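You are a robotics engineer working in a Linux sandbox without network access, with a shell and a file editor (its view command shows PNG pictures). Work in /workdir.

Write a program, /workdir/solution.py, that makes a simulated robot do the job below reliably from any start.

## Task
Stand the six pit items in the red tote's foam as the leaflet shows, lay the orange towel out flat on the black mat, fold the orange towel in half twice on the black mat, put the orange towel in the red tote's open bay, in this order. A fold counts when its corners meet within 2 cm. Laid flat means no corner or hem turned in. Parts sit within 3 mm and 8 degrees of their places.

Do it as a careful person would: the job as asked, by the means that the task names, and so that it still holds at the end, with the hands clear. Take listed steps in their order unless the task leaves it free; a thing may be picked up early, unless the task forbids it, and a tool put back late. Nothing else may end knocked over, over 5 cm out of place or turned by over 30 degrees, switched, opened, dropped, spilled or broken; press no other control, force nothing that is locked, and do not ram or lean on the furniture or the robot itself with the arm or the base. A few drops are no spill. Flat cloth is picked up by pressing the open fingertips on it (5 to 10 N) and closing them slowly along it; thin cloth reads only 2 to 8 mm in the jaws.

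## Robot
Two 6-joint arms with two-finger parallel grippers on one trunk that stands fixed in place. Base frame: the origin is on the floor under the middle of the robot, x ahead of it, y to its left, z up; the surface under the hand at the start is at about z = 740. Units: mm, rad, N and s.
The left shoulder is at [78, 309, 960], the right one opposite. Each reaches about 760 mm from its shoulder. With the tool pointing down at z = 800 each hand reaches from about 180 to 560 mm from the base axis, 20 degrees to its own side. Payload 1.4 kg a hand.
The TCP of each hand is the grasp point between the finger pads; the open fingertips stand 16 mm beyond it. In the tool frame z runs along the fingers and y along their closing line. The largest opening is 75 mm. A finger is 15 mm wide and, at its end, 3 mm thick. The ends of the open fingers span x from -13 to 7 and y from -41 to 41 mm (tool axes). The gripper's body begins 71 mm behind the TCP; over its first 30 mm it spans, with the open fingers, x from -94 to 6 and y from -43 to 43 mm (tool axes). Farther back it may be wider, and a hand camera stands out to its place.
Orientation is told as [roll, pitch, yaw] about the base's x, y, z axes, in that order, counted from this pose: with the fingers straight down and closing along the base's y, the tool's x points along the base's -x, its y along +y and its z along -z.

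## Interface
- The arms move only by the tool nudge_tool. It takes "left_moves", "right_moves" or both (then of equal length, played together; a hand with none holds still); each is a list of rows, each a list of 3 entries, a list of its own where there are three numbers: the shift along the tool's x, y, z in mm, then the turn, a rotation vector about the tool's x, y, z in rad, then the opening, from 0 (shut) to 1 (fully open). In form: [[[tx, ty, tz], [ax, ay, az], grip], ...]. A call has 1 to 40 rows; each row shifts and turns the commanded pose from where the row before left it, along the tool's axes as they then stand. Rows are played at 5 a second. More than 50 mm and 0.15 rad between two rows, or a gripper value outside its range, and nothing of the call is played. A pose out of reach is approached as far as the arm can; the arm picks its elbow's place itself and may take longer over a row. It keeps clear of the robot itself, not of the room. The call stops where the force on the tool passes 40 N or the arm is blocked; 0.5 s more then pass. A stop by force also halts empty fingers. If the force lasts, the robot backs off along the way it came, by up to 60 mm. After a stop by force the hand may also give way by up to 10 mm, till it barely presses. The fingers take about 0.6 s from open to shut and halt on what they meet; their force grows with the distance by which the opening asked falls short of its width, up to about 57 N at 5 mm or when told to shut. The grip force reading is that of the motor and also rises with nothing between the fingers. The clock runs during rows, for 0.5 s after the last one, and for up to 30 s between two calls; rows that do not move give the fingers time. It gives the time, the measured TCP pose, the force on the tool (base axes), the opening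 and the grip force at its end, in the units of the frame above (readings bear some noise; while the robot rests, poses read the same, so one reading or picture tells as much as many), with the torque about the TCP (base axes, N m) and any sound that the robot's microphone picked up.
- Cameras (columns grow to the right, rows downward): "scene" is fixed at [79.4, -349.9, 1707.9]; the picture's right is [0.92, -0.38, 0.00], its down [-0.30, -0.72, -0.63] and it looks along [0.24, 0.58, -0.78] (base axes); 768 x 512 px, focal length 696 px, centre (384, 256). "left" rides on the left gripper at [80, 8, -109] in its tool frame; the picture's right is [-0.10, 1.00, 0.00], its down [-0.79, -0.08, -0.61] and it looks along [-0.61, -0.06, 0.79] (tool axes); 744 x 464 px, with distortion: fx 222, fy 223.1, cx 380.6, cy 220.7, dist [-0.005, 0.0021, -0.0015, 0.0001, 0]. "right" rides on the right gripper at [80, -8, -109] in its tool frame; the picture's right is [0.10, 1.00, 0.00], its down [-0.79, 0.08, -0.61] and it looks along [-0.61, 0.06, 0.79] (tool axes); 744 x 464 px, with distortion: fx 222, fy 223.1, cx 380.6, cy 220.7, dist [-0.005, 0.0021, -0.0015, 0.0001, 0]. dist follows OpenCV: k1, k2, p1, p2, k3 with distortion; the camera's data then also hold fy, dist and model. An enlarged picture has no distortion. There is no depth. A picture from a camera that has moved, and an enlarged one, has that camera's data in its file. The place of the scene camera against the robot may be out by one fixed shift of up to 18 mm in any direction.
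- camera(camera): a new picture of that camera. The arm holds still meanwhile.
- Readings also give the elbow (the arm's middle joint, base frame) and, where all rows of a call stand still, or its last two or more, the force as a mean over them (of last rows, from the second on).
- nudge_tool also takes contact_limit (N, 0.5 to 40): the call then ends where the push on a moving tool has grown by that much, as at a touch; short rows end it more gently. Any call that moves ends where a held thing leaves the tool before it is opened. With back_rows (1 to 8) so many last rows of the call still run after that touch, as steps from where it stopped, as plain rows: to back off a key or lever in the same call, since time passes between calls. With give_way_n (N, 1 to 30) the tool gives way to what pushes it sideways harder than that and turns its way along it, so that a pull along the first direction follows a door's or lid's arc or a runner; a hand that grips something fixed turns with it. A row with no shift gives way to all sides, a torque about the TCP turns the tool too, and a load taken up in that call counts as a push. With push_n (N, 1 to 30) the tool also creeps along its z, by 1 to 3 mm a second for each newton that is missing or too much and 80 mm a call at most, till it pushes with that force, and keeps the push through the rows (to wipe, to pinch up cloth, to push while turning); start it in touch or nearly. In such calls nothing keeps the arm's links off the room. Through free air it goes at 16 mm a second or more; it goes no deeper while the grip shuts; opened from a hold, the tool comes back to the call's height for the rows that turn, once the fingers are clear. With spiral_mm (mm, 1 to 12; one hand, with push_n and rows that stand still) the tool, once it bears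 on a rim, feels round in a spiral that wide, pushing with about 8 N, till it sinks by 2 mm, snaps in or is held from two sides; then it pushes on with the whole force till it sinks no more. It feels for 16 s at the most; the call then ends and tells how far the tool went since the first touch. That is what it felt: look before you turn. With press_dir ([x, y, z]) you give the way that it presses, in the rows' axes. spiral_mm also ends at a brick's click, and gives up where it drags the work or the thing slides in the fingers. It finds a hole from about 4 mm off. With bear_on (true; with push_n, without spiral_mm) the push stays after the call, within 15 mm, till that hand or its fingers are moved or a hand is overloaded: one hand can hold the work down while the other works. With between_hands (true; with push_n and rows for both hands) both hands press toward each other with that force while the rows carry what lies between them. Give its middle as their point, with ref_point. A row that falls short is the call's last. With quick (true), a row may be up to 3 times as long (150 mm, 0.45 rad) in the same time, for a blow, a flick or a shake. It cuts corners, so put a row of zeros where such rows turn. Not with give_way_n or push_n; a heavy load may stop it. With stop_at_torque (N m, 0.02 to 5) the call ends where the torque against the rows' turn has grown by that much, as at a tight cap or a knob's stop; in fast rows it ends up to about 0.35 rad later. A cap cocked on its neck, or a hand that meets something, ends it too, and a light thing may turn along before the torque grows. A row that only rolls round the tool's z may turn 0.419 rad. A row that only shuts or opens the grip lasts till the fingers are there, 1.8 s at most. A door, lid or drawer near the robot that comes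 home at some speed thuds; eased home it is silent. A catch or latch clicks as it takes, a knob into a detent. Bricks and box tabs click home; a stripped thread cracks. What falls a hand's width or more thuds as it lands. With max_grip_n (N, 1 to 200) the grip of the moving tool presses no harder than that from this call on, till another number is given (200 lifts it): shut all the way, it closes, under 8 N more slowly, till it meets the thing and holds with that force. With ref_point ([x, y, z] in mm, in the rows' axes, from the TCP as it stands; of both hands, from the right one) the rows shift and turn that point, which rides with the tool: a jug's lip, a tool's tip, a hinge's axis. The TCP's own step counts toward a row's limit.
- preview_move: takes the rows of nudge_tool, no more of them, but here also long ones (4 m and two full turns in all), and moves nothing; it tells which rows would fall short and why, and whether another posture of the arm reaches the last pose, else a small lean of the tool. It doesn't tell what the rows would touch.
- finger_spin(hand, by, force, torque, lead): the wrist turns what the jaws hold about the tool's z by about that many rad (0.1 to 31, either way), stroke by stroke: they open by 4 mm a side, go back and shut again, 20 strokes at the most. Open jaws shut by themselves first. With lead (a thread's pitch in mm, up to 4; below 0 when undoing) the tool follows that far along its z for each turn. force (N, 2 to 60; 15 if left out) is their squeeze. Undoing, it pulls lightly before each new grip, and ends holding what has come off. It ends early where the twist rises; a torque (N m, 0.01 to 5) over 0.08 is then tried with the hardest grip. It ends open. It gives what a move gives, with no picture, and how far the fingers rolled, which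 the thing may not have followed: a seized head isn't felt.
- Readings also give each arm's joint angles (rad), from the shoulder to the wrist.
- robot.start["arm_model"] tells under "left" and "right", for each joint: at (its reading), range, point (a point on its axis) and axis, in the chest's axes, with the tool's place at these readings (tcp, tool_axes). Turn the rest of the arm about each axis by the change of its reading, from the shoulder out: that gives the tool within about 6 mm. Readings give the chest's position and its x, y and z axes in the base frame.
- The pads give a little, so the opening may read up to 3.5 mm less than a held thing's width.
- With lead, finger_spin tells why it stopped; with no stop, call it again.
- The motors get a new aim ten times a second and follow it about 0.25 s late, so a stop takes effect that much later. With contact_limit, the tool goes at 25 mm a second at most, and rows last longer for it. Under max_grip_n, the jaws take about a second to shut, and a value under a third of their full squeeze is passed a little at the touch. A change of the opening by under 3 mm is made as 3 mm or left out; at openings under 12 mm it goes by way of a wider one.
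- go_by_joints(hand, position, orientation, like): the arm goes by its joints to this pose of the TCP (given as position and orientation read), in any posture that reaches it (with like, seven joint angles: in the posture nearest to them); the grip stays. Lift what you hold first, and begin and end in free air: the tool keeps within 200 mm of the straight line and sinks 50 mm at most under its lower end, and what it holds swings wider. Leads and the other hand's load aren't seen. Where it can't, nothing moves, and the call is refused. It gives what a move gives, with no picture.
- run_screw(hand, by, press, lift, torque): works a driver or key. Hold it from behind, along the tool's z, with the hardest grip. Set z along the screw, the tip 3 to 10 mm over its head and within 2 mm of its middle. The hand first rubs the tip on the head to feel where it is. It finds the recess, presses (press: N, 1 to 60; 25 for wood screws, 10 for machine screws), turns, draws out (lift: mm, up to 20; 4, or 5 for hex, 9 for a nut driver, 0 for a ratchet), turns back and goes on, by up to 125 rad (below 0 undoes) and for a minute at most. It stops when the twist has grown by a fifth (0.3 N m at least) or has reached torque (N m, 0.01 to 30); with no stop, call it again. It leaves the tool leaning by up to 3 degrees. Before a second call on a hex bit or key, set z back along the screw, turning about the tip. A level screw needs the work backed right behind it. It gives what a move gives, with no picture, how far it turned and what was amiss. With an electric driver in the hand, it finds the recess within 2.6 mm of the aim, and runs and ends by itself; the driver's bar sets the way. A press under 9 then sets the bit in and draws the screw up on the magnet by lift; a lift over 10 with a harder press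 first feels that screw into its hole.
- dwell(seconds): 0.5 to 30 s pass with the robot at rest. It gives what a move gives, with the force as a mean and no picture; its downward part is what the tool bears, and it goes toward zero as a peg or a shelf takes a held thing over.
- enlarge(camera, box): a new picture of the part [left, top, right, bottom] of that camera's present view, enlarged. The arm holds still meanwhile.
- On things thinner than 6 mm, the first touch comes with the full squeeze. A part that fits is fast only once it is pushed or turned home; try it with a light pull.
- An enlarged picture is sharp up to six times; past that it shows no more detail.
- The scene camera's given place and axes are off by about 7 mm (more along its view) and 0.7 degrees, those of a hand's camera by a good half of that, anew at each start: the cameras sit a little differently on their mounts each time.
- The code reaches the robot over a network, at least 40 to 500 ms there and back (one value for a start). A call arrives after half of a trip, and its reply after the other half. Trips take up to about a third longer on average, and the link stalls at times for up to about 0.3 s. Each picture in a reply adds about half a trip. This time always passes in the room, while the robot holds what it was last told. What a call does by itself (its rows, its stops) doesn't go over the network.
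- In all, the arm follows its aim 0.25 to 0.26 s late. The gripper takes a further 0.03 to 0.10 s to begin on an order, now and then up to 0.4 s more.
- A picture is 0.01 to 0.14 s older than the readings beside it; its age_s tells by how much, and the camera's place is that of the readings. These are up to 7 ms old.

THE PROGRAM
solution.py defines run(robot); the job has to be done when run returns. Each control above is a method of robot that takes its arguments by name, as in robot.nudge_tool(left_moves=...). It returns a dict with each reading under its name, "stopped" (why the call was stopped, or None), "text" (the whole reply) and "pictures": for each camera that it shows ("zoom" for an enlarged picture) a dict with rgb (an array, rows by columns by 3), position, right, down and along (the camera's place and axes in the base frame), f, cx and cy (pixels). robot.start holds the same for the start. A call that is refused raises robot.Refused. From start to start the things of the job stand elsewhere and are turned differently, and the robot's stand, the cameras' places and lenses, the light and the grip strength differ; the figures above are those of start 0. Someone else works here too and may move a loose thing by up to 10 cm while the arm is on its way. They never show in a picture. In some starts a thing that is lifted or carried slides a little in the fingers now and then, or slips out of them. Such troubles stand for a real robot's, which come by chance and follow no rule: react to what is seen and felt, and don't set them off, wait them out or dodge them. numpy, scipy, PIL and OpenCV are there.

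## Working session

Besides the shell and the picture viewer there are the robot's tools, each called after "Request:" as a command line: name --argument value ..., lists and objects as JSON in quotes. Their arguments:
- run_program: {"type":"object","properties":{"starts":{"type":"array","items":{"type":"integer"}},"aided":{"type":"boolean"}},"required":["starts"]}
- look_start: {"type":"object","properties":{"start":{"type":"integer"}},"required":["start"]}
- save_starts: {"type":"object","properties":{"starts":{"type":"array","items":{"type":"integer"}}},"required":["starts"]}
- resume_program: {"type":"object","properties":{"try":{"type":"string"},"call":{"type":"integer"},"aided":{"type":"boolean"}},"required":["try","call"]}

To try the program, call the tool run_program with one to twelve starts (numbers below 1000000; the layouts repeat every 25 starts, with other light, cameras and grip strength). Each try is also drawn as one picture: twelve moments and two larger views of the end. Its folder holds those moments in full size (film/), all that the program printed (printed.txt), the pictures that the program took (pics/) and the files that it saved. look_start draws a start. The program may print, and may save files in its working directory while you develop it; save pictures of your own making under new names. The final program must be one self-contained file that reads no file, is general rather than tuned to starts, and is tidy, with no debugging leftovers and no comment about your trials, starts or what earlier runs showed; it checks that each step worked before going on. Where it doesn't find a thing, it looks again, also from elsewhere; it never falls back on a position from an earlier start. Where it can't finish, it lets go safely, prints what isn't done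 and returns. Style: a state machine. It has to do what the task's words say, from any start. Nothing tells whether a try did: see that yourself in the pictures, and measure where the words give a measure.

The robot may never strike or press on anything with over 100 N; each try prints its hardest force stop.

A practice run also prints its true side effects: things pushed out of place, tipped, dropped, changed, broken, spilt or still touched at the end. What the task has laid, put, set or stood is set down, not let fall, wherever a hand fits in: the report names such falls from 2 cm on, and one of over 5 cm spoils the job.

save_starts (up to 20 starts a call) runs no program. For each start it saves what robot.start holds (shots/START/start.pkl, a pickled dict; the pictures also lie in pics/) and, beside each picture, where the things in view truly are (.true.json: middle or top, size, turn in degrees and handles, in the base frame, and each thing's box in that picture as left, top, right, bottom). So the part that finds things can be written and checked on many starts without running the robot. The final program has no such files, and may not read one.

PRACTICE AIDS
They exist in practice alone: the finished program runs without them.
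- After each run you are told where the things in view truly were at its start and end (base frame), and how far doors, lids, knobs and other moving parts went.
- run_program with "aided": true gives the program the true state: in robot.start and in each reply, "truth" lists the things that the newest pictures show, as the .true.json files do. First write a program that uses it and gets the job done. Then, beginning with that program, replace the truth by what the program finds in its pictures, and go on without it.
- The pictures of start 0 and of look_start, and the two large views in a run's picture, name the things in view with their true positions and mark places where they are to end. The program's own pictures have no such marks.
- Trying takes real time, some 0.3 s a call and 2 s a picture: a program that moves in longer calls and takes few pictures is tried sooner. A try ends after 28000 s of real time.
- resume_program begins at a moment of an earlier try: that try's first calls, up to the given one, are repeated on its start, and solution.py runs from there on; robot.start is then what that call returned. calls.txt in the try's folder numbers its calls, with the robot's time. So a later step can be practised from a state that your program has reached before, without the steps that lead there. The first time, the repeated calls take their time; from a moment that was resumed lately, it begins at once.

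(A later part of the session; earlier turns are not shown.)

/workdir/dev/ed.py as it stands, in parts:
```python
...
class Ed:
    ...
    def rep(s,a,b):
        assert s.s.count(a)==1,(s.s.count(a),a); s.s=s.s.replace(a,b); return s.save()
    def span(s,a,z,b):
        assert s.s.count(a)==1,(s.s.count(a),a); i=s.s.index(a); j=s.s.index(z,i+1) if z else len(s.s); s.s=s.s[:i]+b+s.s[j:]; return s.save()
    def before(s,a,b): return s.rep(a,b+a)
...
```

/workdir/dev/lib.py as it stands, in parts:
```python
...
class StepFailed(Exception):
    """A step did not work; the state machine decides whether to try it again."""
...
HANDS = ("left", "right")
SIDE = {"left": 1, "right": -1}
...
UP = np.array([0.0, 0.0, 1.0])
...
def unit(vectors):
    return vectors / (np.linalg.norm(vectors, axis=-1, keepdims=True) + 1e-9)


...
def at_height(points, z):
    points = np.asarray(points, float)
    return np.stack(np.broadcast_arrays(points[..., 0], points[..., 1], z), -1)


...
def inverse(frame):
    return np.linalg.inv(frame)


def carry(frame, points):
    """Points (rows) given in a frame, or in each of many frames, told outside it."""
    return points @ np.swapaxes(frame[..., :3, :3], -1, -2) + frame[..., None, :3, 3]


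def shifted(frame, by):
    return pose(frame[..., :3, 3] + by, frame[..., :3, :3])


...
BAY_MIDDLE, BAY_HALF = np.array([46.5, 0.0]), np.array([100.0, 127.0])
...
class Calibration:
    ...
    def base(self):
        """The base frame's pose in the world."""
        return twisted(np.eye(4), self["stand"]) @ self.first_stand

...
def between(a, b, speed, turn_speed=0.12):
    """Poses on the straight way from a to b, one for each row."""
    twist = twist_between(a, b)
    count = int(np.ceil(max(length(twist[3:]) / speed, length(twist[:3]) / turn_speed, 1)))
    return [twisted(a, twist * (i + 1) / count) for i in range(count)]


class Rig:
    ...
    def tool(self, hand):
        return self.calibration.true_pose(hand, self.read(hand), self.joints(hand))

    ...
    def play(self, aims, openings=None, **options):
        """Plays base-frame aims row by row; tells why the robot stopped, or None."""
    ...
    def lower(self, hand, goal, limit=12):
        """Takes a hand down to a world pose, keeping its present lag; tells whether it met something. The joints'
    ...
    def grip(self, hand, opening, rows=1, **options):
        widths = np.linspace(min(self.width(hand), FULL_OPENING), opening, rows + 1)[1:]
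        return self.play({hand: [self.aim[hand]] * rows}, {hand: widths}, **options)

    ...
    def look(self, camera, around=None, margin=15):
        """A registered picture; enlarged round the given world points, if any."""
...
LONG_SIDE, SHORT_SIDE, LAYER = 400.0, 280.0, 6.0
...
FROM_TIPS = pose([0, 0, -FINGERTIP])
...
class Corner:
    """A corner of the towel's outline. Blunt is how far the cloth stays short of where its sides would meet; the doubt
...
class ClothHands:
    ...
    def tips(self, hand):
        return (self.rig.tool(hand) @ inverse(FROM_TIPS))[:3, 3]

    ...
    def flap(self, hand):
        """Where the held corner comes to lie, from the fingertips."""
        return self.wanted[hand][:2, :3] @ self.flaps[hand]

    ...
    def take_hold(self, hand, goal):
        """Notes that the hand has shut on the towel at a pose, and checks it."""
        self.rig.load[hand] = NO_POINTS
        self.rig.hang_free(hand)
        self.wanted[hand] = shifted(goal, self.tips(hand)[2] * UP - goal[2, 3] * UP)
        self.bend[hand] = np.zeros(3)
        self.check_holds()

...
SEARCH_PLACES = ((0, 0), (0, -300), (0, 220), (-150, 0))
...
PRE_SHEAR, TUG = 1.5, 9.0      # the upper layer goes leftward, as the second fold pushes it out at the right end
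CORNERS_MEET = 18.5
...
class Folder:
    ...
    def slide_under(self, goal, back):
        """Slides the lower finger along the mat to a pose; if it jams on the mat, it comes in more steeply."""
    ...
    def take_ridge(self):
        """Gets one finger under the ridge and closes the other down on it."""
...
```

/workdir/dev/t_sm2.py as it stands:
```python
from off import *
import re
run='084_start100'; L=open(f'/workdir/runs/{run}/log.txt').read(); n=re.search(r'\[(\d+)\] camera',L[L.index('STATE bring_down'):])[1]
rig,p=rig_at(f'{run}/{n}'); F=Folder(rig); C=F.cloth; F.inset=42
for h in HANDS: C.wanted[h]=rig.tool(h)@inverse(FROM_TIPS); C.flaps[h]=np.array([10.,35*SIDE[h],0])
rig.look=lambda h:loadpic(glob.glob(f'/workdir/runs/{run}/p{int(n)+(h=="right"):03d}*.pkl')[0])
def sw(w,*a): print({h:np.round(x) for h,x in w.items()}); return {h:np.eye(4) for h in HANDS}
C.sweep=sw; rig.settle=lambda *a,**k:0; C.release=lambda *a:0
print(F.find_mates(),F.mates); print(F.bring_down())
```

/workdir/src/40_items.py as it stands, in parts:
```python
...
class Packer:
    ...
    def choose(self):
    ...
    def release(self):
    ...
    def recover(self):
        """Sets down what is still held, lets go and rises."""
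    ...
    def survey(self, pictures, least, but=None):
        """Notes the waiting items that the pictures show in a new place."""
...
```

```bash
cd /workdir; cat src/30_rig.py; cat src/90_main.py; cat dev/ed.py
```

```text
# ---------------------------------------------------------------- moving and looking

NEVER = 1e3
NO_LAYER = 0.8


@dataclass
class Block:
    """An upright obstacle: the pose of its foot, its radius or half sides, and its height."""
    frame: np.ndarray
    half: tuple
    height: float
    hollow: bool = False

    @property
    def top(self):
        return self.frame[2, 3] + self.height

    def across(self, points):
        """Level distance from the obstacle's side."""
        local = (points - self.frame[:3, 3]) @ self.frame[:3, :2]
        if len(self.half) == 1:
            return length(local) - self.half[0]
        across = corner_distance(abs(local[..., 0]) - self.half[0], abs(local[..., 1]) - self.half[1])
        return abs(across + 1.5) - 1.5 if self.hollow else across

    def corners(self, spacing=10):
        foot = outline(self.half, spacing)[0]
        return carry(self.frame, np.vstack([at_height(foot, 0.0), at_height(foot, self.height)]))


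@dataclass
class Heap:
    """An upright obstacle over a convex outline that runs anticlockwise."""
    foot: np.ndarray
    top: float

    def across(self, points):
        outward = unit(np.roll(self.foot, -1, 0) - self.foot)[:, ::-1] * [1, -1]
        return (points[..., :2] @ outward.T - np.sum(self.foot * outward, 1)).max(-1)

    def corners(self):
        return np.vstack([at_height(self.foot, 0.0), at_height(self.foot, self.top / 2)])


def corner_distance(a, b):
    """Signed distance from a right-angled corner, given those from its two sides."""
    return np.hypot(np.maximum(a, 0), np.maximum(b, 0)) + np.minimum(np.maximum(a, b), 0)


def block_distance(block, points):
    return corner_distance(block.across(points), points[..., 2] - block.top)


def room_distance(points):
    """Distance to what stands round the mat: sill, window, leaflet, and the next table's things."""
    x, y, z = np.moveaxis(points, -1, 0)
    sill = np.maximum(320 - y, z - 140)
    window = 385 - y
    leaflet = np.maximum(np.maximum(0.9 * (172 + 0.45 * z - x), y - 40), z - 270)
    next_table = np.maximum(y + 565, z - 80)
    return np.minimum(np.minimum(sill, window), np.minimum(leaflet, next_table))


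def between(a, b, speed, turn_speed=0.12):
    """Poses on the straight way from a to b, one for each row."""
    twist = twist_between(a, b)
    count = int(np.ceil(max(length(twist[3:]) / speed, length(twist[:3]) / turn_speed, 1)))
    return [twisted(a, twist * (i + 1) / count) for i in range(count)]


class Rig:
    """The robot, moved and read in the world frame."""

    def __init__(self, robot):
        self.robot = robot
        self.readings = dict(robot.start)
        self.aim = {hand: self.read(hand) for hand in HANDS}
        self.opening = {hand: min(self.width(hand), FULL_OPENING) for hand in HANDS}
        self.calibration = None
        self.blocks = {}
        self.filled = set()
        self.load = dict.fromkeys(HANDS)
        self.pressed = set()
        self.lenses = {}

    def call(self, control, **arguments):
        try:
            reply = getattr(self.robot, control)(**arguments)
        except self.robot.Refused as refusal:
            raise StepFailed(f"{control} was refused: {refusal}") from refusal
        self.readings.update(reply)
        return reply

    def read(self, hand):
        turn = Rotation.from_euler("xyz", self.readings[hand + "_orientation"]).as_matrix()
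        return pose(self.readings[hand + "_position"], turn @ TOOL_DOWN)

    def joints(self, hand):
        return np.delete(self.readings[hand + "_joint angles"], 2)

    def width(self, hand):
        return self.readings[hand + "_gripper_width"]

    def tool(self, hand):
        return self.calibration.true_pose(hand, self.read(hand), self.joints(hand))

    def root(self, hand):
        return carry(self.calibration.base, arm_root(hand)[None])[0]

    def solve(self, hand, tools):
        return solve_joints(hand, inverse(self.calibration.base) @ tools)

    def hand_points(self, hand, opening=None):
        """Tool-frame points and radii of the hand as it is, with its load, or of the bare hand at an opening."""
        points, radii = hand_balls(self.width(hand) if opening is None else opening)
        if self.load[hand] is None or opening is not None:
            return points, radii
        return np.vstack([points, self.load[hand]]), np.r_[radii, np.zeros(len(self.load[hand]))]

    def body(self, hand, q, opening=None):
        """World points and radii of the whole arm and of what it holds."""
        arm, arm_radii = arm_balls(hand, q)
        points, radii = self.hand_points(hand, opening)
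        points = np.concatenate([carry(link_frames(hand, q)[6], points), arm], -2)
        return carry(self.calibration.base, points), np.r_[radii, arm_radii]

    def bulk(self, hand, q):
        """A few large balls round the arm, for keeping the two arms apart."""
        arm, radii = arm_balls(hand, q)
        balls = np.vstack([HAND_BALLS, [(-5, 0, -5, 25), (-25, 35, -55, 40), (-25, -35, -55, 40), (-60, 0, -85, 55)]])
        frames = link_frames(hand, q)
        joints = [carry(frames[0], -np.outer((0, 60), UP)), carry(frames[1], UPPER_ARM * UP[None])]
        points = np.concatenate([carry(frames[6], balls[:, :3]), *joints, arm], -2)
        return carry(self.calibration.base, points), np.r_[balls[:, 3], 65, 65, 80, radii]

    def arms_apart(self, hand, q, other_q):
        (a, a_radii), (b, b_radii) = self.bulk(hand, q), self.bulk(OTHER[hand], other_q)
        return (length(a[..., :, None, :] - b[..., None, :, :]) - a_radii[:, None] - b_radii).min((-1, -2))

    def crowding(self, hand, q):
        """What it costs to come near the other arm while that holds something and cannot make way."""
        return 0.1 * np.maximum(60 - self.arms_apart(hand, q, self.joints(OTHER[hand])), 0) * self.holds(OTHER[hand])

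    def pocket(self, item):
        return self.calibration.tote @ flat_pose(*item.middle, 0, POCKET_FLOOR)

    def obstacles(self):
        base, tote = self.calibration.base, self.calibration.tote
        return {"trunk": Block(base @ pose([45, 0, 790]), (132, 442), 67),
                "mast": Block(base @ pose([-30, 0, 850]), (60,), 1000),
                "rim": Block(tote, tuple(TOTE_HALF), RIM_TOP, hollow=True),
                "foam": Block(tote @ flat_pose(*FOAM_MIDDLE, 0), tuple(FOAM_HALF), FOAM_TOP), **self.blocks}

    def distance(self, points, spare=()):
        """Distance from points to the nearest obstacle that is not spared."""
        nearest = room_distance(points)
        if "table" not in spare:
            nearest = np.minimum(nearest, points[..., 2])
        for name, block in self.obstacles().items():
            if name not in spare:
                nearest = np.minimum(nearest, block_distance(block, points))
        return nearest

    def pose_costs(self, hand, tools, opening, spare=()):
        """How awkward each tool pose is for working on the table; NEVER or more where it cannot be taken."""
        costs = np.full(tools.shape[:-2], NEVER)
        lean = np.arccos(np.clip(-tools[..., 2, 2], -1, 1))
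        index = np.nonzero(lean < 1.0)
        q, margin = self.solve(hand, tools[index])
        margin = np.minimum(margin, self.solve(hand, shifted(tools[index], 50 * UP))[1] + 0.1)
        index, q, margin = tuple(axis[margin > 0.05] for axis in index), q[margin > 0.05], margin[margin > 0.05]
        points, radii = self.body(hand, q, opening)
        floor = (self.distance(points, (*spare, *self.blocks)) - radii).min(-1)
        room = (self.distance(points, (*spare, "table", "foam", "rim", "towel")) - radii).min(-1)
        costs[index] = (lean[index] ** 2 + 6 * np.maximum(0.25 - margin, 0) + 0.1 * abs(q[:, 5])
                        + 0.02 * np.maximum(7 - room, 0) ** 2 + NEVER * ((floor < 0) | (room < -5)))
        if "towel" in self.blocks and "towel" not in spare:
            costs[index] += 0.03 * np.maximum(-(self.distance(points, spare) - radii).min(-1), 0)
        return costs

    def clearance(self, hand, q, spare=(), opening=None):
        points, radii = self.body(hand, q, opening)
        return (self.distance(points, spare) - radii).min(-1)

    def play(self, aims, openings=None, **options):
        """Plays base-frame aims row by row; tells why the robot stopped, or None."""
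        count, reached, strayed = max(len(way) for way in aims.values()), dict(self.aim), set()
        for first in range(0, count, 40):
            moves = {}
            for hand, way in aims.items():
                rows = moves[hand + "_moves"] = []
                widths = np.broadcast_to((openings or {}).get(hand, self.opening[hand]), count)
                for i in range(first, min(first + 40, count)):
                    goal = way[min(i, len(way) - 1)]
                    step = inverse(reached[hand]) @ goal
                    reached[hand], self.opening[hand] = goal, float(np.clip(widths[i], 0, FULL_OPENING))
                    rows.append([step[:3, 3].tolist(), to_rotvec(step[:3, :3]).tolist(),
                                 self.opening[hand] / FULL_OPENING])
            reply = self.call("nudge_tool", **moves, **options)
            for hand in aims:
                if reply["stopped"] or f"{hand} hand out of reach" in reply["text"] or "push_n" in options:
                    strayed.add(hand)
                self.aim[hand] = self.read(hand) if hand in strayed else reached[hand]
            self.pressed |= strayed
            if reply["stopped"]:
                return reply["stopped"]
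        return None

    def hang_free(self, hand):
        """Once a hand that pressed on something or strayed is in free air again, its aim is where it is."""
        if self.joints(hand)[2] < ELBOW_STRAIGHT:
            self.bend_elbow(hand)
        behind = twist_between(self.aim[hand], self.read(hand))
        if hand in self.pressed or length(behind[3:]) > 28 or length(behind[:3]) > 0.1:
            self.aim[hand] = self.read(hand)
            self.pressed.discard(hand)

    def bend_elbow(self, hand):
        """An elbow that has gone past straight has to come back by its joints."""
        q = self.joints(hand)
        q = np.clip(q + (0.6 - q[2]) * np.array([0, -0.6, 1, -0.4, 0, 0]), JOINT_LOW + 0.05, JOINT_HIGH - 0.05)
        tool = link_frames(hand, q)[6]
        with suppress(StepFailed):
            self.call("go_by_joints", hand=hand, position=tool[:3, 3].tolist(), like=np.insert(q, 2, 0).tolist(),
                      orientation=Rotation.from_matrix(tool[:3, :3] @ TOOL_DOWN).as_euler("xyz").tolist())
        self.pressed.add(hand)

    def move(self, hand, goal, speed=30, opening=None, **options):
        """Takes one hand straight to a world pose, at so many mm a row."""
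        way = between(self.aim[hand], self.calibration.reading_for(hand, goal), speed)
        return self.play({hand: way}, None if opening is None else {hand: opening}, **options)

    def shift(self, hand, by, speed=20, **options):
        """Shifts the hand's aim by a world vector."""
        goal = shifted(self.aim[hand], np.asarray(by) @ self.calibration.base[:3, :3])
        return self.play({hand: between(self.aim[hand], goal, speed)}, **options)

    def lower(self, hand, goal, limit=12):
        """Takes a hand down to a world pose, keeping its present lag; tells whether it met something. The joints'
        friction may stop it too, so it goes on more gently for as long as it gets ahead."""
        left = np.inf
        for force in [limit] + [limit / 2] * 7:
            miss = twist_between(self.read(hand), self.calibration.reading_for(hand, goal))
            if length(miss[3:]) > left - 4:
                break
            left = length(miss[3:])
            if not self.play({hand: between(self.aim[hand], twisted(self.aim[hand], miss), 5)}, contact_limit=force):
                return False
        return True

    def lift(self, hand, by, speed=12):
        """Raises a hand until it truly has risen, however deep its aim lay."""
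        top = self.tool(hand)[2, 3] + by
        for _ in range(5):
            self.shift(hand, (top - self.tool(hand)[2, 3]) * UP, speed)
            if self.tool(hand)[2, 3] > top - by / 3:
                break
        self.hang_free(hand)

    def settle(self, hand, goal, within=0.6, tries=5):
        """Works the soft, sticky joints up to a nearby pose."""
        for _ in range(tries):
            miss = twist_between(self.read(hand), self.calibration.reading_for(hand, goal))
            if length(miss[3:] * [1, 1, 0.6]) < within and length(miss[:3]) < 0.02:
                return
            aim = twisted(self.aim[hand], miss * np.repeat([0.5, 0.9], 3))
            self.play({hand: between(self.aim[hand], aim, 10) + [aim]})

    def grip(self, hand, opening, rows=1, **options):
        widths = np.linspace(min(self.width(hand), FULL_OPENING), opening, rows + 1)[1:]
        return self.play({hand: [self.aim[hand]] * rows}, {hand: widths}, **options)

    def holds(self, hand):
        return self.load[hand] is not None and self.width(hand) > NO_LAYER

    def let_go(self, hand):
        """Sets down what the hand holds, opens the fingers, wide for cloth, and, if the hand is low, raises it."""
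        if self.holds(hand):
            self.lower(hand, shifted(self.tool(hand), -self.tool(hand)[2, 3] * UP), limit=9)
        self.load[hand] = None
        if self.opening[hand] < 1:
            self.grip(hand, self.width(hand) + (16 if self.width(hand) > 10 else 50), rows=3)
        height = self.tool(hand)[2, 3]
        if height < 95:
            self.lift(hand, 115 - height, speed=20)

    def route(self, hand, goal_q, spare=()):
        """Postures on a clear way through the joints' space."""
        start, other_q = self.joints(hand), self.joints(OTHER[hand])
        share = np.linspace(0, 1, 25)[:, None]
        straight = start + share * (goal_q - start)
        rng = np.random.default_rng(0)

        def room(q):
            return np.min([self.clearance(hand, q, spare), self.arms_apart(hand, q, other_q),
                           shoulder_gap(hand, link_frames(hand, q)[6])], 0)

        ends = room(np.array([start, goal_q]))
        need = np.minimum(25, np.minimum(ends[0] - 1 + 120 * share[:, 0], ends[1] - 1 + 120 * share[::-1, 0]))
        bow, shape = np.zeros((2, 6)), np.sin(np.pi * share * [1, 2])
        for size, count in ((0, 1), (0.2, 60), (0.3, 80), (0.3, 80), (0.2, 80)):
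            bows = bow + size * rng.normal(size=(count, 2, 6)) * [[1], [0.4]] * [0.5, 1, 1, 1, 0.5, 0.3]
            bows[0] = bow
            ways = np.clip(straight + shape @ bows, np.minimum(JOINT_LOW + 0.02, straight),
                           np.maximum(JOINT_HIGH - 0.02, straight))
            lack = np.maximum(need - room(ways), 0)
            best = np.argmin(lack.sum(1) + 3 * length(bows.reshape(count, -1)))
            bow = bows[best]
            if lack[best].max() < 1:
                return ways[best]
        if (room(ways[best]) < np.minimum(need, 8)).any():
            raise StepFailed(f"the {hand} arm has no clear way")
        return ways[best]

    def travel(self, hand, goal, opening=None, spare=(), speed=45):
        """Takes one hand through free air to a world pose."""
        self.hang_free(hand)
        goal_q, margin = solve_joints(hand, self.calibration.reading_for(hand, goal))
        if margin < -0.25:
            raise StepFailed(f"the {hand} arm does not reach")
        way = self.route(hand, np.clip(goal_q, JOINT_LOW + 0.01, JOINT_HIGH - 0.01), spare)
        self.pass_through({hand: link_frames(hand, way[1:])[6]}, speed, opening)

    def glide(self, hand, goal, gap=15, speed=15):
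        """Carries a load level and low, round or over what is in the way, so that it cannot fall far."""
        self.hang_free(hand)
        start, share = self.tool(hand), np.linspace(0, 1, 40)[:, None]
        turn = goal[:3, :3] @ start[:3, :3].T
        yaw = np.arctan2(turn[1, 0] - turn[0, 1], turn[0, 0] + turn[1, 1])
        tilts = from_rotvec(share * to_rotvec(turn_about(2, -yaw) @ turn)) @ start[:3, :3]
        turns = turn_about(2, share.T * [[yaw], [yaw - np.copysign(2 * np.pi, yaw)]]) @ tilts
        bows = np.random.default_rng(0).normal(size=(60, 2, 2)) * np.linspace(0, 90, 60)[:, None, None] * [[1], [0.5]]
        places = start[:3, 3] + share * (goal - start)[:3, 3] + at_height(np.sin(np.pi * share * [1, 2]) @ bows, 0.0)
        tools = pose(places[:, None], turns).reshape(-1, len(share), 4, 4)
        points, radii = self.hand_points(hand)
        points = carry(tools, points)
        ground = np.zeros(points.shape[:-1])
        for block in self.obstacles().values():
            beside = block.across(points) - radii
            neared = (beside < np.maximum(beside[:, [0, -1]].min(1, keepdims=True) - 2, 3)).any(1, keepdims=True)
            ground = np.maximum(ground, (block.top + 5) * (neared & (beside < 22)))
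        lift = maximum_filter1d(np.maximum(ground + radii + gap - points[..., 2], 0).max(-1), 3)
        tools[..., 2, 3] += lift
        q, margin = self.solve(hand, tools)
        room = np.minimum((room_distance(points + lift[..., None, None] * UP) - radii).min(-1),
                          self.arms_apart(hand, q, self.joints(OTHER[hand])))
        bad = (margin < np.minimum(0.15, margin[:, [0, -1]].min(1, keepdims=True) - 0.01).clip(0.02))
        bad |= (room < min(gap, room[:, [0, -1]].min() - 1))
        cost = np.sum(length(np.diff(tools[..., :3, 3], axis=1)) * (20 + lift[:, 1:]), 1) + 1e7 * bad.any(1)
        if cost.min() >= 1e7:
            return self.travel(hand, shifted(goal, 25 * UP), speed=speed)
        self.pass_through({hand: [self.calibration.reading_for(hand, tool) for tool in tools[cost.argmin()]]}, speed)

    def pass_through(self, marks, speed, opening=None, slack=35):
        """Plays equally long chains of base-frame aims, one for each hand, at an even pace."""
        marks = {hand: [self.aim[hand], *way] for hand, way in marks.items()}
        steps = {hand: np.array([twist_between(a, b) for a, b in zip(way, way[1:])]) for hand, way in marks.items()}
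        quick = bool(speed >= 50)
        pace = np.max([np.maximum(length(way[:, 3:]) / speed, length(way[:, :3]) / (0.4 if quick else 0.135))
                       for way in steps.values()], 0)
        time = np.r_[0, np.cumsum(pace + 1e-6)]
        rows = np.interp(np.linspace(0, time[-1], int(np.ceil(time[-1])) + 1)[1:-1], time, np.arange(len(time)))
        aims = {hand: [twisted(way[int(row)], steps[hand][int(row)] * (row % 1)) for row in rows] + way[-1:] * 2
                for hand, way in marks.items()}
        stopped = self.play(aims, None if opening is None else dict.fromkeys(marks, opening), quick=quick)
        for hand, way in marks.items():
            if stopped or length(self.read(hand)[:3, 3] - way[-1][:3, 3]) > slack:
                raise StepFailed(f"the {hand} arm fell short ({stopped or 'out of reach'})")

    def rest_pose(self, hand):
        """A raised pose near the arm's own shoulder that is clear of the room and of the work."""
        swings = np.radians(np.arange(-50, 80, 10))
        q = np.tile([0, -0.55, 2.15, 1.2, np.pi / 2, 0], (len(swings), 1))
        q[:, 0] = -swings
        merit = np.minimum(self.clearance(hand, q), 50) - 10 * abs(swings - 0.45)
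        return self.calibration.true_pose(hand, link_frames(hand, q[merit.argmax()])[6], q[merit.argmax()])

    def rest(self, hand):
        goal = self.rest_pose(hand)
        if length(goal[:3, 3] - self.tool(hand)[:3, 3]) > 60:
            self.travel(hand, goal)

    def calibrate(self, pictures):
        """Starts the calibration from pictures of the present moment; tells whether they show the station."""
        mat = find_mat(pictures)
        if mat is None:
            return False

        def agreement(order):
            self.calibration = Calibration(mat, pictures[0].stated[:3, 2])
            for picture in order:
                if picture.camera != "scene":
                    self.calibration.see_fingers(picture, self.width(picture.camera))
                self.register(picture)
            return sum(picture.merit for picture in order)

        merit = agreement(max((pictures[i:] + pictures[:i] for i in range(len(pictures))), key=agreement))
        self.calibration.settled = True
        return merit > 60

    def register(self, picture):
        """Finds the picture's true pose, with the robot's own parts masked out."""
        hand = picture.camera
        picture.hidden[:] = 0
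        arm = () if hand == "scene" else (self.read(hand), self.joints(hand))
        picture.frame, _ = self.calibration.camera_frame(picture, *(arm or (None, None)))
        for other in HANDS:
            tool = self.tool(other)
            parts = [finger_points(self.width(other), side) for side in (1, -1)] + [BODY_CORNERS]
            if other == hand:
                parts = [piece for finger in parts[:2] for piece in (finger[:24], finger[18:])] + parts[2:]
                parts.append(np.array(list(itertools.product((-14, -44), (-32, 32), (-100, -175))), float))
            else:
                picture.hide_balls(*self.body(other, self.joints(other)))
            for points in parts:
                if other == hand or picture.depth(carry(tool, points)).min() > 30:
                    picture.hide_hull(carry(tool, points), 1.0 if other == hand else 6)
        trunk = self.obstacles()["trunk"].corners(spacing=20)
        if (picture.depth(trunk) > 20).any():
            picture.hide_hull(trunk[picture.depth(trunk) > 20], 0)
        by_robot = picture.hidden.copy()
        loads = [carry(self.tool(other), load) for other, load in self.load.items() if load is not None]
        for points in loads + [block.corners() for name, block in self.blocks.items() if name != "towel"]:
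            if len(points) and picture.depth(points).min() > 20:
                picture.hide_hull(points, 2)
        picture.covered = cv2.dilate(picture.hidden, np.ones((9, 9)))
        picture.orange = towel_pixels(picture)
        picture.hidden[cv2.dilate(cv2.erode(picture.orange, np.ones((5, 5))), np.ones((9, 9))) > 0.5] = 255
        self.calibration.see_station(picture, *arm, filled=self.filled)
        self.blocks.update({name: block_of(ITEMS[name], self.pocket(ITEMS[name])) for name in self.filled})
        picture.hidden = by_robot
        add_bleached(picture)
        return picture

    def snapshot(self, camera):
        self.lenses[camera] = self.call("camera", camera=camera)["pictures"][camera]
        return Picture(self.lenses[camera], camera)

    def look(self, camera, around=None, margin=15):
        """A registered picture; enlarged round the given world points, if any."""
        if around is None or camera == "scene":
            lens = self.register(self.snapshot(camera))
            if around is None:
                return lens
        else:
            lens = Picture(self.lenses[camera], camera)
            lens.frame, _ = self.calibration.camera_frame(lens, self.read(camera), self.joints(camera))
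        pixels = np.clip(lens.project(around), 0, lens.size)
        low, high = pixels.min(0) - margin, pixels.max(0) + margin
        size = lens.size * np.clip(((high - low) / lens.size).max(), 1 / 5.5, 0.97)
        corner = np.clip((low + high - size) / 2, 0, lens.size - size)
        reply = self.call("enlarge", camera=camera, box=np.r_[corner, corner + size].astype(int).tolist())
        return self.register(Picture(reply["pictures"]["zoom"], camera))

    def viewpoint(self, hand, target, distance, steep=1.0, gaze=0.3):
        """A clear tool pose whose camera sees the target, ahead of the fingertips, from high above."""
        azimuth, lean, roll, far, ahead = (grid.ravel() for grid in np.meshgrid(
            heading(target - self.root(hand)) + np.radians([-30, -15, 0, 15, 30]), np.radians(np.arange(-18, 80, 8)),
            [0.0], distance * np.array([0.85, 1, 1.2, 1.5]), np.radians([12, 18, 24, 30])))
        turn = tool_turn(azimuth, lean, roll)
        sight = np.column_stack([-np.sin(ahead), 0 * ahead, np.cos(ahead)]) * far[:, None]
        tools = pose(target - np.einsum("nij,nj->ni", turn, sight + camera_mount(hand)[:3, 3]), turn)
        q, margin = self.solve(hand, tools)
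        cost = (steep * abs(lean + ahead) + abs(np.log(far / distance)) + 1.5 * abs(ahead - gaze)
                + 0.2 * abs(q[:, 5]) + 20 * np.maximum(0.1 - margin, 0)
                + 0.1 * np.maximum(35 - self.clearance(hand, q), 0) + self.crowding(hand, q))
        return tools[cost.argmin()]

    def nearest_hand(self, place):
        return min(HANDS, key=lambda hand: length(self.root(hand) - place))

    def lookouts(self):
        """Hands and the places that they look at in a search, nearest to where a hand is first."""
        targets = at_height(np.array([(0, -110), (-10, -390), (0, 130), (-130, -230), (130, -230)]), 0.0)
        pairs = [(hand, target) for hand in HANDS for target in targets if length(self.root(hand) - target) < 800]
        return sorted(pairs, key=lambda pair: length(self.tool(pair[0])[:3, 3] - pair[1]))

    def make_way(self, hand, goal):
        """Rests the other arm if it is free and near this hand's way to the goal."""
        way = np.linspace(self.joints(hand), self.solve(hand, goal)[0], 8)
        if not self.holds(OTHER[hand]) and self.arms_apart(hand, way, self.joints(OTHER[hand])).min() < 70:
            self.rest(OTHER[hand])

    def go(self, hand, goal, **options):
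        self.make_way(hand, goal)
        self.travel(hand, goal, **options)
# ---------------------------------------------------------------- the state machine

class Settler:
    """States that find the mat and the tote and calibrate the hands' cameras."""

    def __init__(self, rig):
        self.rig = rig
        self.done = False

    def undone(self):
        return [] if self.done else ["find the mat and the tote"]

    def begin(self):
        rig = self.rig
        if not rig.calibrate([rig.snapshot(camera) for camera in ("scene",) + HANDS]):
            raise StepFailed("no picture shows the mat and the tote")
        return self.look_at_fingers

    def look_at_fingers(self):
        rig = self.rig
        for hand in HANDS:
            tips = np.vstack([finger_points(rig.width(hand), side)[:24] for side in (1, -1)])
            rig.calibration.see_fingers(rig.look(hand, carry(rig.tool(hand), tips)), rig.width(hand))
        self.done = True
        return None

    def recover(self):
        """Raises the hands a little, for another view."""
        rig = self.rig
        rig.play({hand: between(rig.aim[hand], shifted(rig.aim[hand], 40 * UP), 20) for hand in HANDS})
        return self.begin


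def run_states(machine, patience):
    """Steps through a machine's states; after a failed step it goes on with the machine's recovery. A picture that
    shows too little may also make a computation fail."""
    state = machine.begin
    while state is not None and patience > 0:
        try:
            state = state()
        except (StepFailed, ValueError, LookupError, cv2.error) as failure:
            print(f"Setback: {failure}.")
            state, patience = machine.recover, patience - 1


def free_hands(rig):
    for hand in HANDS if rig.calibration is not None else ():
        try:
            rig.let_go(hand)
        except StepFailed as failure:
            print(f"Setback: {failure}.")


def run(robot):
    rig = Rig(robot)
    machines = [(Settler(rig), 4), (Packer(rig), 30), (Folder(rig), 40)]
    for machine, patience in machines:
        run_states(machine, patience)
        if machine.undone():
            free_hands(rig)
            break
    undone = [step for machine, _ in machines for step in machine.undone()]
    print("Not done: " + "; ".join(undone) + "." if undone else "The pit kit is packed.")
import glob
class Ed:
    def __init__(s,n): s.f=glob.glob(f'/workdir/src/{n}_*.py')[0] if isinstance(n,int) or n.isdigit() else n; s.s=open(s.f).read()
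    def rep(s,a,b):
        assert s.s.count(a)==1,(s.s.count(a),a); s.s=s.s.replace(a,b); return s.save()
    def span(s,a,z,b):
        assert s.s.count(a)==1,(s.s.count(a),a); i=s.s.index(a); j=s.s.index(z,i+1) if z else len(s.s); s.s=s.s[:i]+b+s.s[j:]; return s.save()
    def before(s,a,b): return s.rep(a,b+a)
    def save(s): open(s.f,'w').write(s.s); return s
```

```bash
cd /workdir/dev; cat > e92.py <<'EOF'
from ed import Ed
e=Ed(55)
e.rep("PRE_SHEAR, TUG = 1.5, 9.0 ","PRE_SHEAR, TUG = 1.5, 5.0 ")
e.rep("CORNERS_MEET = 18.5\n","CREEP = {\"left\": 12.0, \"right\": 6.0}\nCORNERS_MEET = 19.0\n")
e.rep("(-47.5, -46.0)","(-43.5, -46.0)")
e.rep("self.toward = self.inset = self.hand","self.toward = self.insets = self.hand")
e.rep("""        self.inset = (LONG_SIDE - 4 - self.cloth.span()) / 2
""","""        flaps = {hand: abs(self.cloth.flap(hand)[1]) for hand in HANDS}
        slack = LONG_SIDE - 4 - self.cloth.span() - sum(flaps.values())
        self.insets = {hand: flap + slack / 2 for hand, flap in flaps.items()}
""")
e.rep("creep = 6 * self.cloth","creep = CREEP[hand] * self.cloth")
e.rep("PRE_SHEAR - SIDE[hand] * self.inset], z)","PRE_SHEAR - SIDE[hand] * self.insets[hand]], z)")
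e.rep("SIDE[hand] * self.inset - PRE_SHEAR]","SIDE[hand] * self.insets[hand] - PRE_SHEAR]")
e.rep("within=3, tries=1)\n        cloth.release(\"right\")","within=3, tries=2)\n        cloth.release(\"right\")")
e.rep("""        self.spread = self.cloth.survey(self.place, self.layers)
        self.place, self.toward, _""","""        self.spread = self.spreader.find(self.place, self.layers)
        self.place, self.toward, _""")
e.rep("gap < CORNERS_MEET + self.refolds","gap < CORNERS_MEET + 1.5 * self.refolds")
e.rep("(-90, 0, 30), (-90, 0, 16)]","(-80, 0, 30), (-80, 0, 16)]")
e.span("    def slide_under(self","    def take_ridge(self",'''    def slide_under(self, goal, back):
        """Slides the lower finger along the mat to a pose; where it jams on the mat, it eases off."""
        rig, hand, onward = self.rig, self.hand, -unit(back)
        rig.lower(hand, shifted(goal @ FROM_TIPS, back - 2 * UP))
        for rise in (2, 7, 7, 7):
            left = (goal[:3, 3] - self.cloth.tips(hand)) @ onward
            start = shifted(rig.aim[hand], rise * UP)
            end = shifted(start, (left + 14) * onward @ rig.calibration.base[:3, :3])
            if left < 0 or not rig.play({hand: [start, *between(start, end, 5)]}, contact_limit=18):
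                break

''')
e.rep("""        rim = carry(inverse(rig.calibration.tote), at_height(self.spread.rim, 0.0))[:, :2]
        if (abs(rim - BAY_MIDDLE) > BAY_HALF + 5).any():""","""        rim = carry(inverse(rig.calibration.tote), at_height(self.spread.rim[~self.spread.open_ended], 0.0))[:, :2]
        if (abs(rim - BAY_MIDDLE) > BAY_HALF + 25).any():""")
e.rep("""        state = self.spreader.recover()
""","""        state = self.spreader.recover()
        if self.spreader.misses > 1:
            self.folds, self.stack = 0, None
""")
e=Ed(50)
e.span("    def inspect(self):","        slack = min(2",'''    def find(self, place, layers=1):
        """Surveys the towel, and counts how often in a row that fails."""
        self.misses += 1
        spread = self.cloth.survey(np.array(place), layers)
        self.misses = 0
        return spread

    def inspect(self):
        if self.misses >= len(SEARCH_PLACES):
            return self.fetch_back
        self.spread = self.find(SEARCH_PLACES[self.misses])
''')
e.before("    def choose(self):",'''    def fetch_back(self):
        """A towel that is nowhere on the table may have caught on a finger, and hang from that."""
        rig, self.misses = self.rig, 0
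        shares = {hand: rig.look(hand).orange.mean() for hand in HANDS}
        hand = max(HANDS, key=shares.get)
        if shares[hand] < 0.01:
            raise StepFailed("the towel is not in sight")
        rig.grip(hand, 4)
        self.cloth.take_hold(hand, rig.tool(hand) @ inverse(FROM_TIPS))
        self.corners = {hand: Corner(self.cloth.tips(hand)[:2], 0.0, doubt=0.25)}
        return self.trail

''')
EOF
python3 e92.py; grep -n "inset" t_sm2.py t_mk2.py mock.py ttrace.py full.py | head; grep -n "def towel_pixels" -A22 ../src/20_picture.py; sed -n 1,445p ../src/40_items.py | grep -n "def \|^class "
```

```text
t_sm2.py:4:rig,p=rig_at(f'{run}/{n}'); F=Folder(rig); C=F.cloth; F.inset=42
8:def grasps_of(item):
21:def block_of(item, frame):
29:def like_turn(item, frame, wanted):
36:def leaning_poses(item, seat):
45:class Transfer:
55:class Packer:
58:    def __init__(self, rig):
66:    def undone(self):
69:    def begin(self):
79:    def choose(self):
95:    def search(self):
112:    def hover(self):
126:    def pick(self):
145:    def carry_over(self):
161:    def insert(self):
182:    def set_down(self):
187:    def release(self):
204:    def draw_tote_out(self):
209:    def finish(self):
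215:    def slide_tote_back(self):
222:    def recover(self):
233:    def put_aside(self):
242:    def note(self, item, frame):
246:    def forget(self, item):
251:    def survey(self, pictures, least, but=None):
260:    def examine(self, hand, item, frame):
272:    def view_pocket(self, pocket):
278:    def check_seat(self, hand, item):
307:    def grasp_costs(self, hand, frames, play):
317:    def relay_poses(self, item, tipped, barred=None):
330:    def plan(self, barred):
358:    def hold(self, grasp):
362:    def check_hold(self):
366:    def look_in_hand(self):
376:        def refit(frame, slid):
388:    def end_tool(self, above=0.0):
394:    def height_left(self):
397:    def tote_shift(self):
404:    def swept_by_tote(self):
410:    def drag_tote(self, goal, lift):
```

```bash
cd /workdir; sed -n 45,310p src/40_items.py; grep -n "def towel_pixels" -A28 src/*.py | cut -c1-170
```

```text
class Transfer:
    """One pick and place; the grasp is the tool's pose in the item's frame."""
    hand: str
    grasp: np.ndarray
    width: float
    start: np.ndarray
    end: np.ndarray
    into_pocket: bool


class Packer:
    """States that stand the six items in the foam; each state gives the next one."""

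    def __init__(self, rig):
        self.rig = rig
        self.poses = {}
        self.item = self.transfer = self.tote_home = None
        self.cramped, self.drawn_out = list(ITEMS.values()), False
        self.setbacks = Counter()
        self.chance = np.random.default_rng(0)

    def undone(self):
        return [f"stand the {name} in the foam" for name in ITEMS if name not in self.rig.filled]

    def begin(self):
        rig = self.rig
        pictures = [rig.look(camera, MAT_CORNERS, margin=8) for camera in ("scene",) + HANDS]
        self.tote_home = rig.calibration.tote
        self.survey(pictures, 0.5)
        heap = towel_heap(pictures)
        if heap is not None:
            rig.blocks["towel"] = heap
        return self.choose

    def choose(self):
        waiting = [item for name, item in ITEMS.items() if name not in self.rig.filled and self.setbacks[name] < 12]
        if not waiting:
            return self.finish
        for self.item in waiting:
            if self.item.name not in self.poses:
                return self.search
        swept = self.swept_by_tote()
        in_the_way = [item for item in waiting
                      if swept is not None and swept.across(carry(self.poses[item.name], item.points)).min() < 0]
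        if swept is not None and not in_the_way:
            return self.draw_tote_out
        self.item = (in_the_way or waiting)[0]
        self.transfer = self.plan(swept)
        return self.hover

    def search(self):
        rig, item = self.rig, self.item
        if self.setbacks[item.name]:
            self.check_seat(self.view_pocket(rig.pocket(item)), item)
            if item.name in self.poses:
                return self.choose
        for hand, target in rig.lookouts():
            rig.go(hand, rig.viewpoint(hand, target, 300), opening=FULL_OPENING)
            rig.look(hand)
            picture = rig.look(hand, target + at_height(ring(8) * 190, 0.0))
            self.survey([picture], 0.6)
            sure, frame = find_item(picture, item, rig.calibration.tote, tipped=True)
            if sure > 0.3 and self.examine(hand, item, frame):
                return self.choose
        self.setbacks[item.name] += 5
        raise StepFailed(f"the {item.name} is nowhere to be seen")

    def hover(self):
        rig, item, transfer = self.rig, self.item, self.transfer
        tool = transfer.start @ transfer.grasp
        tool[2, 3] = carry(transfer.start, item.points)[:, 2].max() + FINGERTIP + 20
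        rig.go(transfer.hand, tool, opening=FULL_OPENING)
        self.survey([rig.look(transfer.hand)], 0.68)
        if not self.examine(transfer.hand, item, self.poses[item.name]):
            raise StepFailed(f"the {item.name} is not where it was seen")
        self.note(item, like_turn(item, self.poses[item.name], transfer.start))
        if length(carry(self.poses[item.name] - transfer.start, item.points)).max() < 7 and item.name not in rig.filled:
            return self.pick
        self.setbacks[item.name] += 0.4
        return self.choose

    def pick(self):
        rig, item, transfer, hand = self.rig, self.item, self.transfer, self.transfer.hand
        tool = self.poses[item.name] @ transfer.grasp
        rig.grip(hand, transfer.width + PICK_PLAY)
        rig.settle(hand, shifted(tool, (rig.tool(hand)[2, 3] - tool[2, 3] - 10) * UP), within=3.5, tries=3)
        if rig.lower(hand, tool):
            raise StepFailed(f"the fingers met something on their way down to the {item.name}")
        rig.settle(hand, tool, within=1.3, tries=3)
        rig.grip(hand, transfer.width - 1, rows=3, max_grip_n=ITEM_GRIP_N)
        rig.grip(hand, 0)
        if not -4.5 < rig.width(hand) - transfer.width < 2.5:
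            raise StepFailed(f"the fingers did not close on the {item.name}")
        grasp = inverse(self.poses[item.name]) @ rig.tool(hand)
        across = carry(inverse(grasp), item.points)[:, 1]
        self.forget(item)
        self.hold(grasp @ pose([0, (across.min() + across.max()) / 2, 0]))
        rig.lift(hand, 25)
        return self.carry_over

    def carry_over(self):
        """Takes the item over its place, and again if that turns out to be elsewhere or is not made out."""
        rig, hand = self.rig, self.transfer.hand
        for _ in range(3):
            self.check_hold()
            goal = self.end_tool(32 if self.transfer.into_pocket else 18)
            rig.make_way(hand, goal)
            rig.glide(hand, goal)
            if not self.look_in_hand() and self.transfer.into_pocket:
                rig.look("scene")
                rig.lift(hand, 40)
                rig.look(hand)
            elif length((self.end_tool() - goal)[:2, 3]) < 12:
                break
        return self.insert if self.transfer.into_pocket else self.set_down

    def insert(self):
        rig, hand = self.rig, self.transfer.hand
        depth = FOAM_TOP - POCKET_FLOOR
        for attempt in range(5):
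            if rig.pose_costs(hand, self.end_tool(4)[None], rig.width(hand))[0] >= NEVER:
                raise StepFailed(f"the {self.item.name} sits badly in the fingers")
            rig.settle(hand, self.end_tool(depth + 7), within=1.5)
            self.look_in_hand()
            rig.settle(hand, self.end_tool(depth + 2), within=0.6)
            rig.shift(hand, -24 * UP, speed=3, contact_limit=8)
            if self.height_left() > 3.5:
                rig.shift(hand, -20 * UP, speed=3, contact_limit=6)
            if self.height_left() > 3.5 and attempt >= 2:
                rig.play({hand: [rig.aim[hand]] * 2}, push_n=8, spiral_mm=4, press_dir=(-rig.tool(hand)[2, :3]).tolist())
            self.check_hold()
            if self.height_left() < (7 if attempt >= 2 else 3.5):
                return self.release
            rig.lift(hand, 22)
            rig.calibration.loosen("tote", [1, 1, 0.005])
        raise StepFailed(f"the {self.item.name} does not go into its pocket")

    def set_down(self):
        self.rig.settle(self.transfer.hand, self.end_tool(6), within=2, tries=3)
        self.rig.shift(self.transfer.hand, -14 * UP, speed=3, contact_limit=6)
        return self.release

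    def release(self):
        rig, item, transfer, hand = self.rig, self.item, self.transfer, self.transfer.hand
        plays = [play for play in (24, 16, 12) if rig.clearance(hand, rig.joints(hand), ("table", "foam", "rim"),
                                                                transfer.width + play) > 2]
        rig.grip(hand, transfer.width + max(plays, default=RELEASE_PLAY), rows=3)
        rig.load[hand] = None
        rig.lift(hand, item.height + 15)
        rig.calibration.loosen("tote", [0.7, 0.7, 0.004])
        self.note(item, transfer.end)
        if transfer.into_pocket:
            rig.filled.add(item.name)
        self.survey([rig.look(hand)], 0.68, but=item)
        if transfer.into_pocket and not self.check_seat(hand, item):
            raise StepFailed(f"the {item.name} is not seated")
        self.setbacks[item.name] += 0.6
        return self.choose

    def draw_tote_out(self):
        self.drag_tote(shifted(self.tote_home, self.tote_shift()), lift=6)
        self.cramped, self.drawn_out = [], True
        return self.choose

    def finish(self):
        rig = self.rig
        hand = self.view_pocket(rig.calibration.tote @ flat_pose(*FOAM_MIDDLE, 0, FOAM_TOP))
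        seated = [self.check_seat(hand, ITEMS[name]) for name in sorted(rig.filled)]
        return self.slide_tote_back if all(seated) else self.choose

    def slide_tote_back(self):
        shift = (self.rig.calibration.tote - self.tote_home)[:3, 3]
        if self.drawn_out and length(shift) > 45 and self.setbacks["tote"] < 3:
            self.setbacks["tote"] += 1
            self.drag_tote(shifted(self.tote_home, [TOTE_ROOM_X, TOTE_ROOM_Y / 2, 0]), lift=0)
        return None

    def recover(self):
        """Sets down what is still held, lets go and rises."""
        rig = self.rig
        if self.item is not None:
            self.setbacks[self.item.name] += 1
        for hand in HANDS:
            if rig.holds(hand) and self.transfer.into_pocket:
                return self.put_aside
            rig.let_go(hand)
        return self.choose if self.tote_home is not None else self.begin

    def put_aside(self):
        rig, transfer = self.rig, self.transfer
        transfer.into_pocket = False
        rig.lift(transfer.hand, 20)
        frames = self.relay_poses(replace(self.item, symmetry=1), False)
        costs = rig.pose_costs(transfer.hand, frames @ transfer.grasp, transfer.width + PICK_PLAY)
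        transfer.end = frames[(costs + frames[:, 1, 3] / 500).argmin()]
        return self.carry_over

    def note(self, item, frame):
        self.poses[item.name] = frame
        self.rig.blocks[item.name] = block_of(item, frame)

    def forget(self, item):
        self.poses.pop(item.name, None)
        self.rig.blocks.pop(item.name, None)
        self.rig.filled.discard(item.name)

    def survey(self, pictures, least, but=None):
        """Notes the waiting items that the pictures show in a new place."""
        for name, item in ITEMS.items():
            if name not in self.rig.filled and item is not but:
                sure, frame = max((find_item(picture, item, self.rig.calibration.tote) for picture in pictures),
                                  key=lambda match: match[0])
                if sure > least and (name not in self.poses or self.rig.blocks[name].across(frame[:3, 3]) > 0):
                    self.note(item, frame)

    def examine(self, hand, item, frame):
        """Finds the item anew in an enlarged picture of its place; tells whether it is there."""
        if length((frame - self.rig.pocket(item))[:2, 3]) < 20 and carry(frame, item.points)[:, 2].min() < FOAM_TOP - 4:
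            self.check_seat(hand, item)
            return item.name in self.poses
        picture = self.rig.look(hand, carry(frame, item.points), margin=25)
        sure, found = find_item(picture, item, self.rig.calibration.tote, tipped=True, expected=frame)
        self.forget(item)
        if sure > 0.45 or sure > 0.35 and length((found - frame)[:3, 3]) < 6:
            self.note(item, found)
        return item.name in self.poses

    def view_pocket(self, pocket):
        rig, hand = self.rig, self.rig.nearest_hand(pocket[:3, 3])
        rig.go(hand, rig.viewpoint(hand, pocket[:3, 3], self.chance.uniform(200, 280)), opening=FULL_OPENING)
        rig.look(hand)
        return hand

    def check_seat(self, hand, item):
        """Whether the item stands upright and fully down in its pocket, as far as it is in sight. If it leans there,
        its pose is noted, so that it is taken anew."""
        rig = self.rig
        picture = rig.look(hand, carry(rig.pocket(item), item.points), margin=25)
        seat = rig.pocket(item)
        for other in map(ITEMS.get, rig.filled):
            if length(rig.pocket(other)[:2, 3] - picture.eye[:2]) < length(seat[:2, 3] - picture.eye[:2]):
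                picture.hide_hull(carry(rig.pocket(other), other.points), 1)
        sunk = item.sunk(seat)
        pale = item.hues and (item.hues[0] - 10, item.hues[1], item.hues[2] / 2)
        coloured = not pale or match_colour(picture, likeness(picture, pale), sunk, seat, 2)[0] > 0.06
        hidden = picture.shows(picture.project(carry(seat, sunk.points))).mean() < 0.4
        frame, upright = fit_item(picture, sunk, seat, np.diag(np.square([0.02, 0.02, 0.02, 0.6, 0.6, 1.5])))
        fit, least = upright, max(1.2 * upright.share, 0.75)
        for guess in leaning_poses(item, seat) if least < 1 and not hidden else ():
            trial_frame, trial = fit_item(picture, item.sunk(guess), guess, np.diag(np.square([0.12, 0.12, 0.05, 2.5, 2.5, 2.5])))
            if trial.share > max(least, fit.share) and trial.matched > max(1.15 * upright.matched, 30):
                frame, fit = trial_frame, trial
        down = length((frame - seat) @ [0, 0, item.height / 2, 1]) < 4.4 and frame[2, 2] > np.cos(np.radians(11))
        seated = coloured and fit.share > 0.45 and down or hidden and item.name in rig.filled
        self.forget(item)
        if seated:
            self.note(item, seat)
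            rig.filled.add(item.name)
        elif fit is not upright:
            self.note(item, frame)
        return seated

    def grasp_costs(self, hand, frames, play):
        """For each pose of the item and kind of grasp: what it costs, and with which like turn."""
        grasps, widths, extra = grasps_of(self.item)
        tools = frames[:, None, None] @ grasps
src/35_finding.py:199:def towel_pixels(picture):
src/35_finding.py-200-    """How much of each pixel the towel covers. Bright light turns it yellow; pale orange is reflected light."""
src/35_finding.py-201-    rgb = cv2.GaussianBlur(picture.rgb, (0, 0), 0.8)
src/35_finding.py-202-    hue, saturation, value = cv2.split(cv2.cvtColor(rgb, cv2.COLOR_RGB2HSV))
src/35_finding.py-203-    glare = np.clip((value - 200) / 45, 0, 1)
src/35_finding.py-204-    orange = (hue > 12) & (hue < 38 + 18 * glare) & (saturation > 0.42 - 0.2 * glare) & (saturation * value > 10)
src/35_finding.py-205-    _, labels, stats, _ = cv2.connectedComponentsWithStats(cv2.erode(np.uint8(orange), np.ones((4, 4))))
src/35_finding.py-206-    core = np.uint8((labels > 0) & (stats[labels, cv2.CC_STAT_AREA] > 150))
src/35_finding.py-207-    chroma = saturation * value * cv2.dilate(core, np.ones((8, 8)), anchor=(3, 3))
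src/35_finding.py-208-    return np.maximum(cv2.erode(core, np.ones((3, 3))), chroma / np.maximum(cv2.dilate(chroma, np.ones((7, 7))), 12))
src/35_finding.py-209-
src/35_finding.py-210-
src/35_finding.py-211-def add_bleached(picture):
src/35_finding.py-212-    """Sheen and sunlight can bleach the towel to white, which tells it only from the black mat."""
src/35_finding.py-213-    r, g, b = cv2.split(cv2.GaussianBlur(picture.rgb, (0, 0), 0.8))
src/35_finding.py-214-    pale = (r > 100) & (r > 1.15 * b) & (g > b) & (g > 0.55 * r) | (np.minimum(r, g) > 180)
src/35_finding.py-215-    pixels = np.argwhere(cv2.erode(np.uint8(pale & (picture.covered == 0)), np.ones((3, 3))))
src/35_finding.py-216-    on_mat = (abs(picture.on_plane(pixels[:, ::-1], 0.0)[:, :2]) < MAT_HALF - 4).all(1)
src/35_finding.py-217-    picture.orange[tuple(pixels[on_mat].T)] = 1
src/35_finding.py-218-
src/35_finding.py-219-
src/35_finding.py-220-def towel_heap(pictures):
src/35_finding.py-221-    """The crumpled towel as an obstacle: where all the pictures that show the place are orange."""
src/35_finding.py-222-    grid = np.stack(np.meshgrid(np.arange(-220, 221, 5.0), np.arange(-280, 321, 5.0)), -1)
src/35_finding.py-223-    votes = np.zeros(grid.shape[:2])
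src/35_finding.py-224-    for picture in pictures:
src/35_finding.py-225-        pixels = picture.project(at_height(grid, 12.0))
src/35_finding.py-226-        orange = cv2.dilate(picture.orange, np.ones((7, 7)))
src/35_finding.py-227-        votes += picture.shows(pixels) * np.where(picture.sample(orange, pixels) > 0.5, 1, -1)
```

```bash
cd /workdir/dev; sed -i 's/F.inset=42/F.insets=dict(left=42,right=42)/' t_sm2.py; python3 build.py; (timeout 200 python3 t_sm2.py 2>&1 | tail -8 | cut -c1-200) ; (timeout 250 python3 t_mk2.py 087_start126 1 2 2>&1 | tail -12 | cut -c1-200) & (timeout 250 python3 mock.py 087_start126 60 2 2>&1 | tail -12 | cut -c1-200); wait
```

```text
{'left': array([[-24., 130.,  62.]]), 'right': array([[  13., -182.,   62.]])}
<bound method Folder.bring_down of <lib.Folder object at 0x7eff1d639400>> {'left': Corner(place=array([-65.38302807, 170.        ]), inward=np.float64(-0.8132933203105658), angle=np.float64(1.62658664
{'left': array([[-51., 130.,  45.]]), 'right': array([[ -14., -182.,   45.]])}
{'left': array([[-61., 130.,  26.]]), 'right': array([[ -24., -182.,   26.]])}
{'left': array([[-13., 139.,  64.]])}
<bound method Folder.check_folds of <lib.Folder object at 0x7eff1d639400>>
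['check_folds', '<the corners of the fold do not meet>', 'recover', 'start_over', 'trail', 'inspect']
['check_folds', '<the corners of the fold do not meet>', 'recover', 'start_over', 'trail', 'inspect']
['check_folds', '<the corners of the fold do not meet>', 'recover', 'start_over', 'trail', 'inspect']
['check_folds', '<the corners of the fold do not meet>', 'recover', 'start_over', 'trail', 'inspect']
['check_folds', 'take_ridge', '<the fingers got too little of the folded towel>', 'recover', 'check_folds']
['check_folds', 'take_ridge', 'draw_into_bay', 'check_bay', '<the towel is not all in the bay>']
087_start126 {'begin': 1, 'inspect': 16, 'choose': 16, 'take_pair': 9, 'draw_out': 5, 'trail': 7, '<the right hand does not hold the towel>': 1, 'recover': 4, '<the left hand does not hold the towel>'
```

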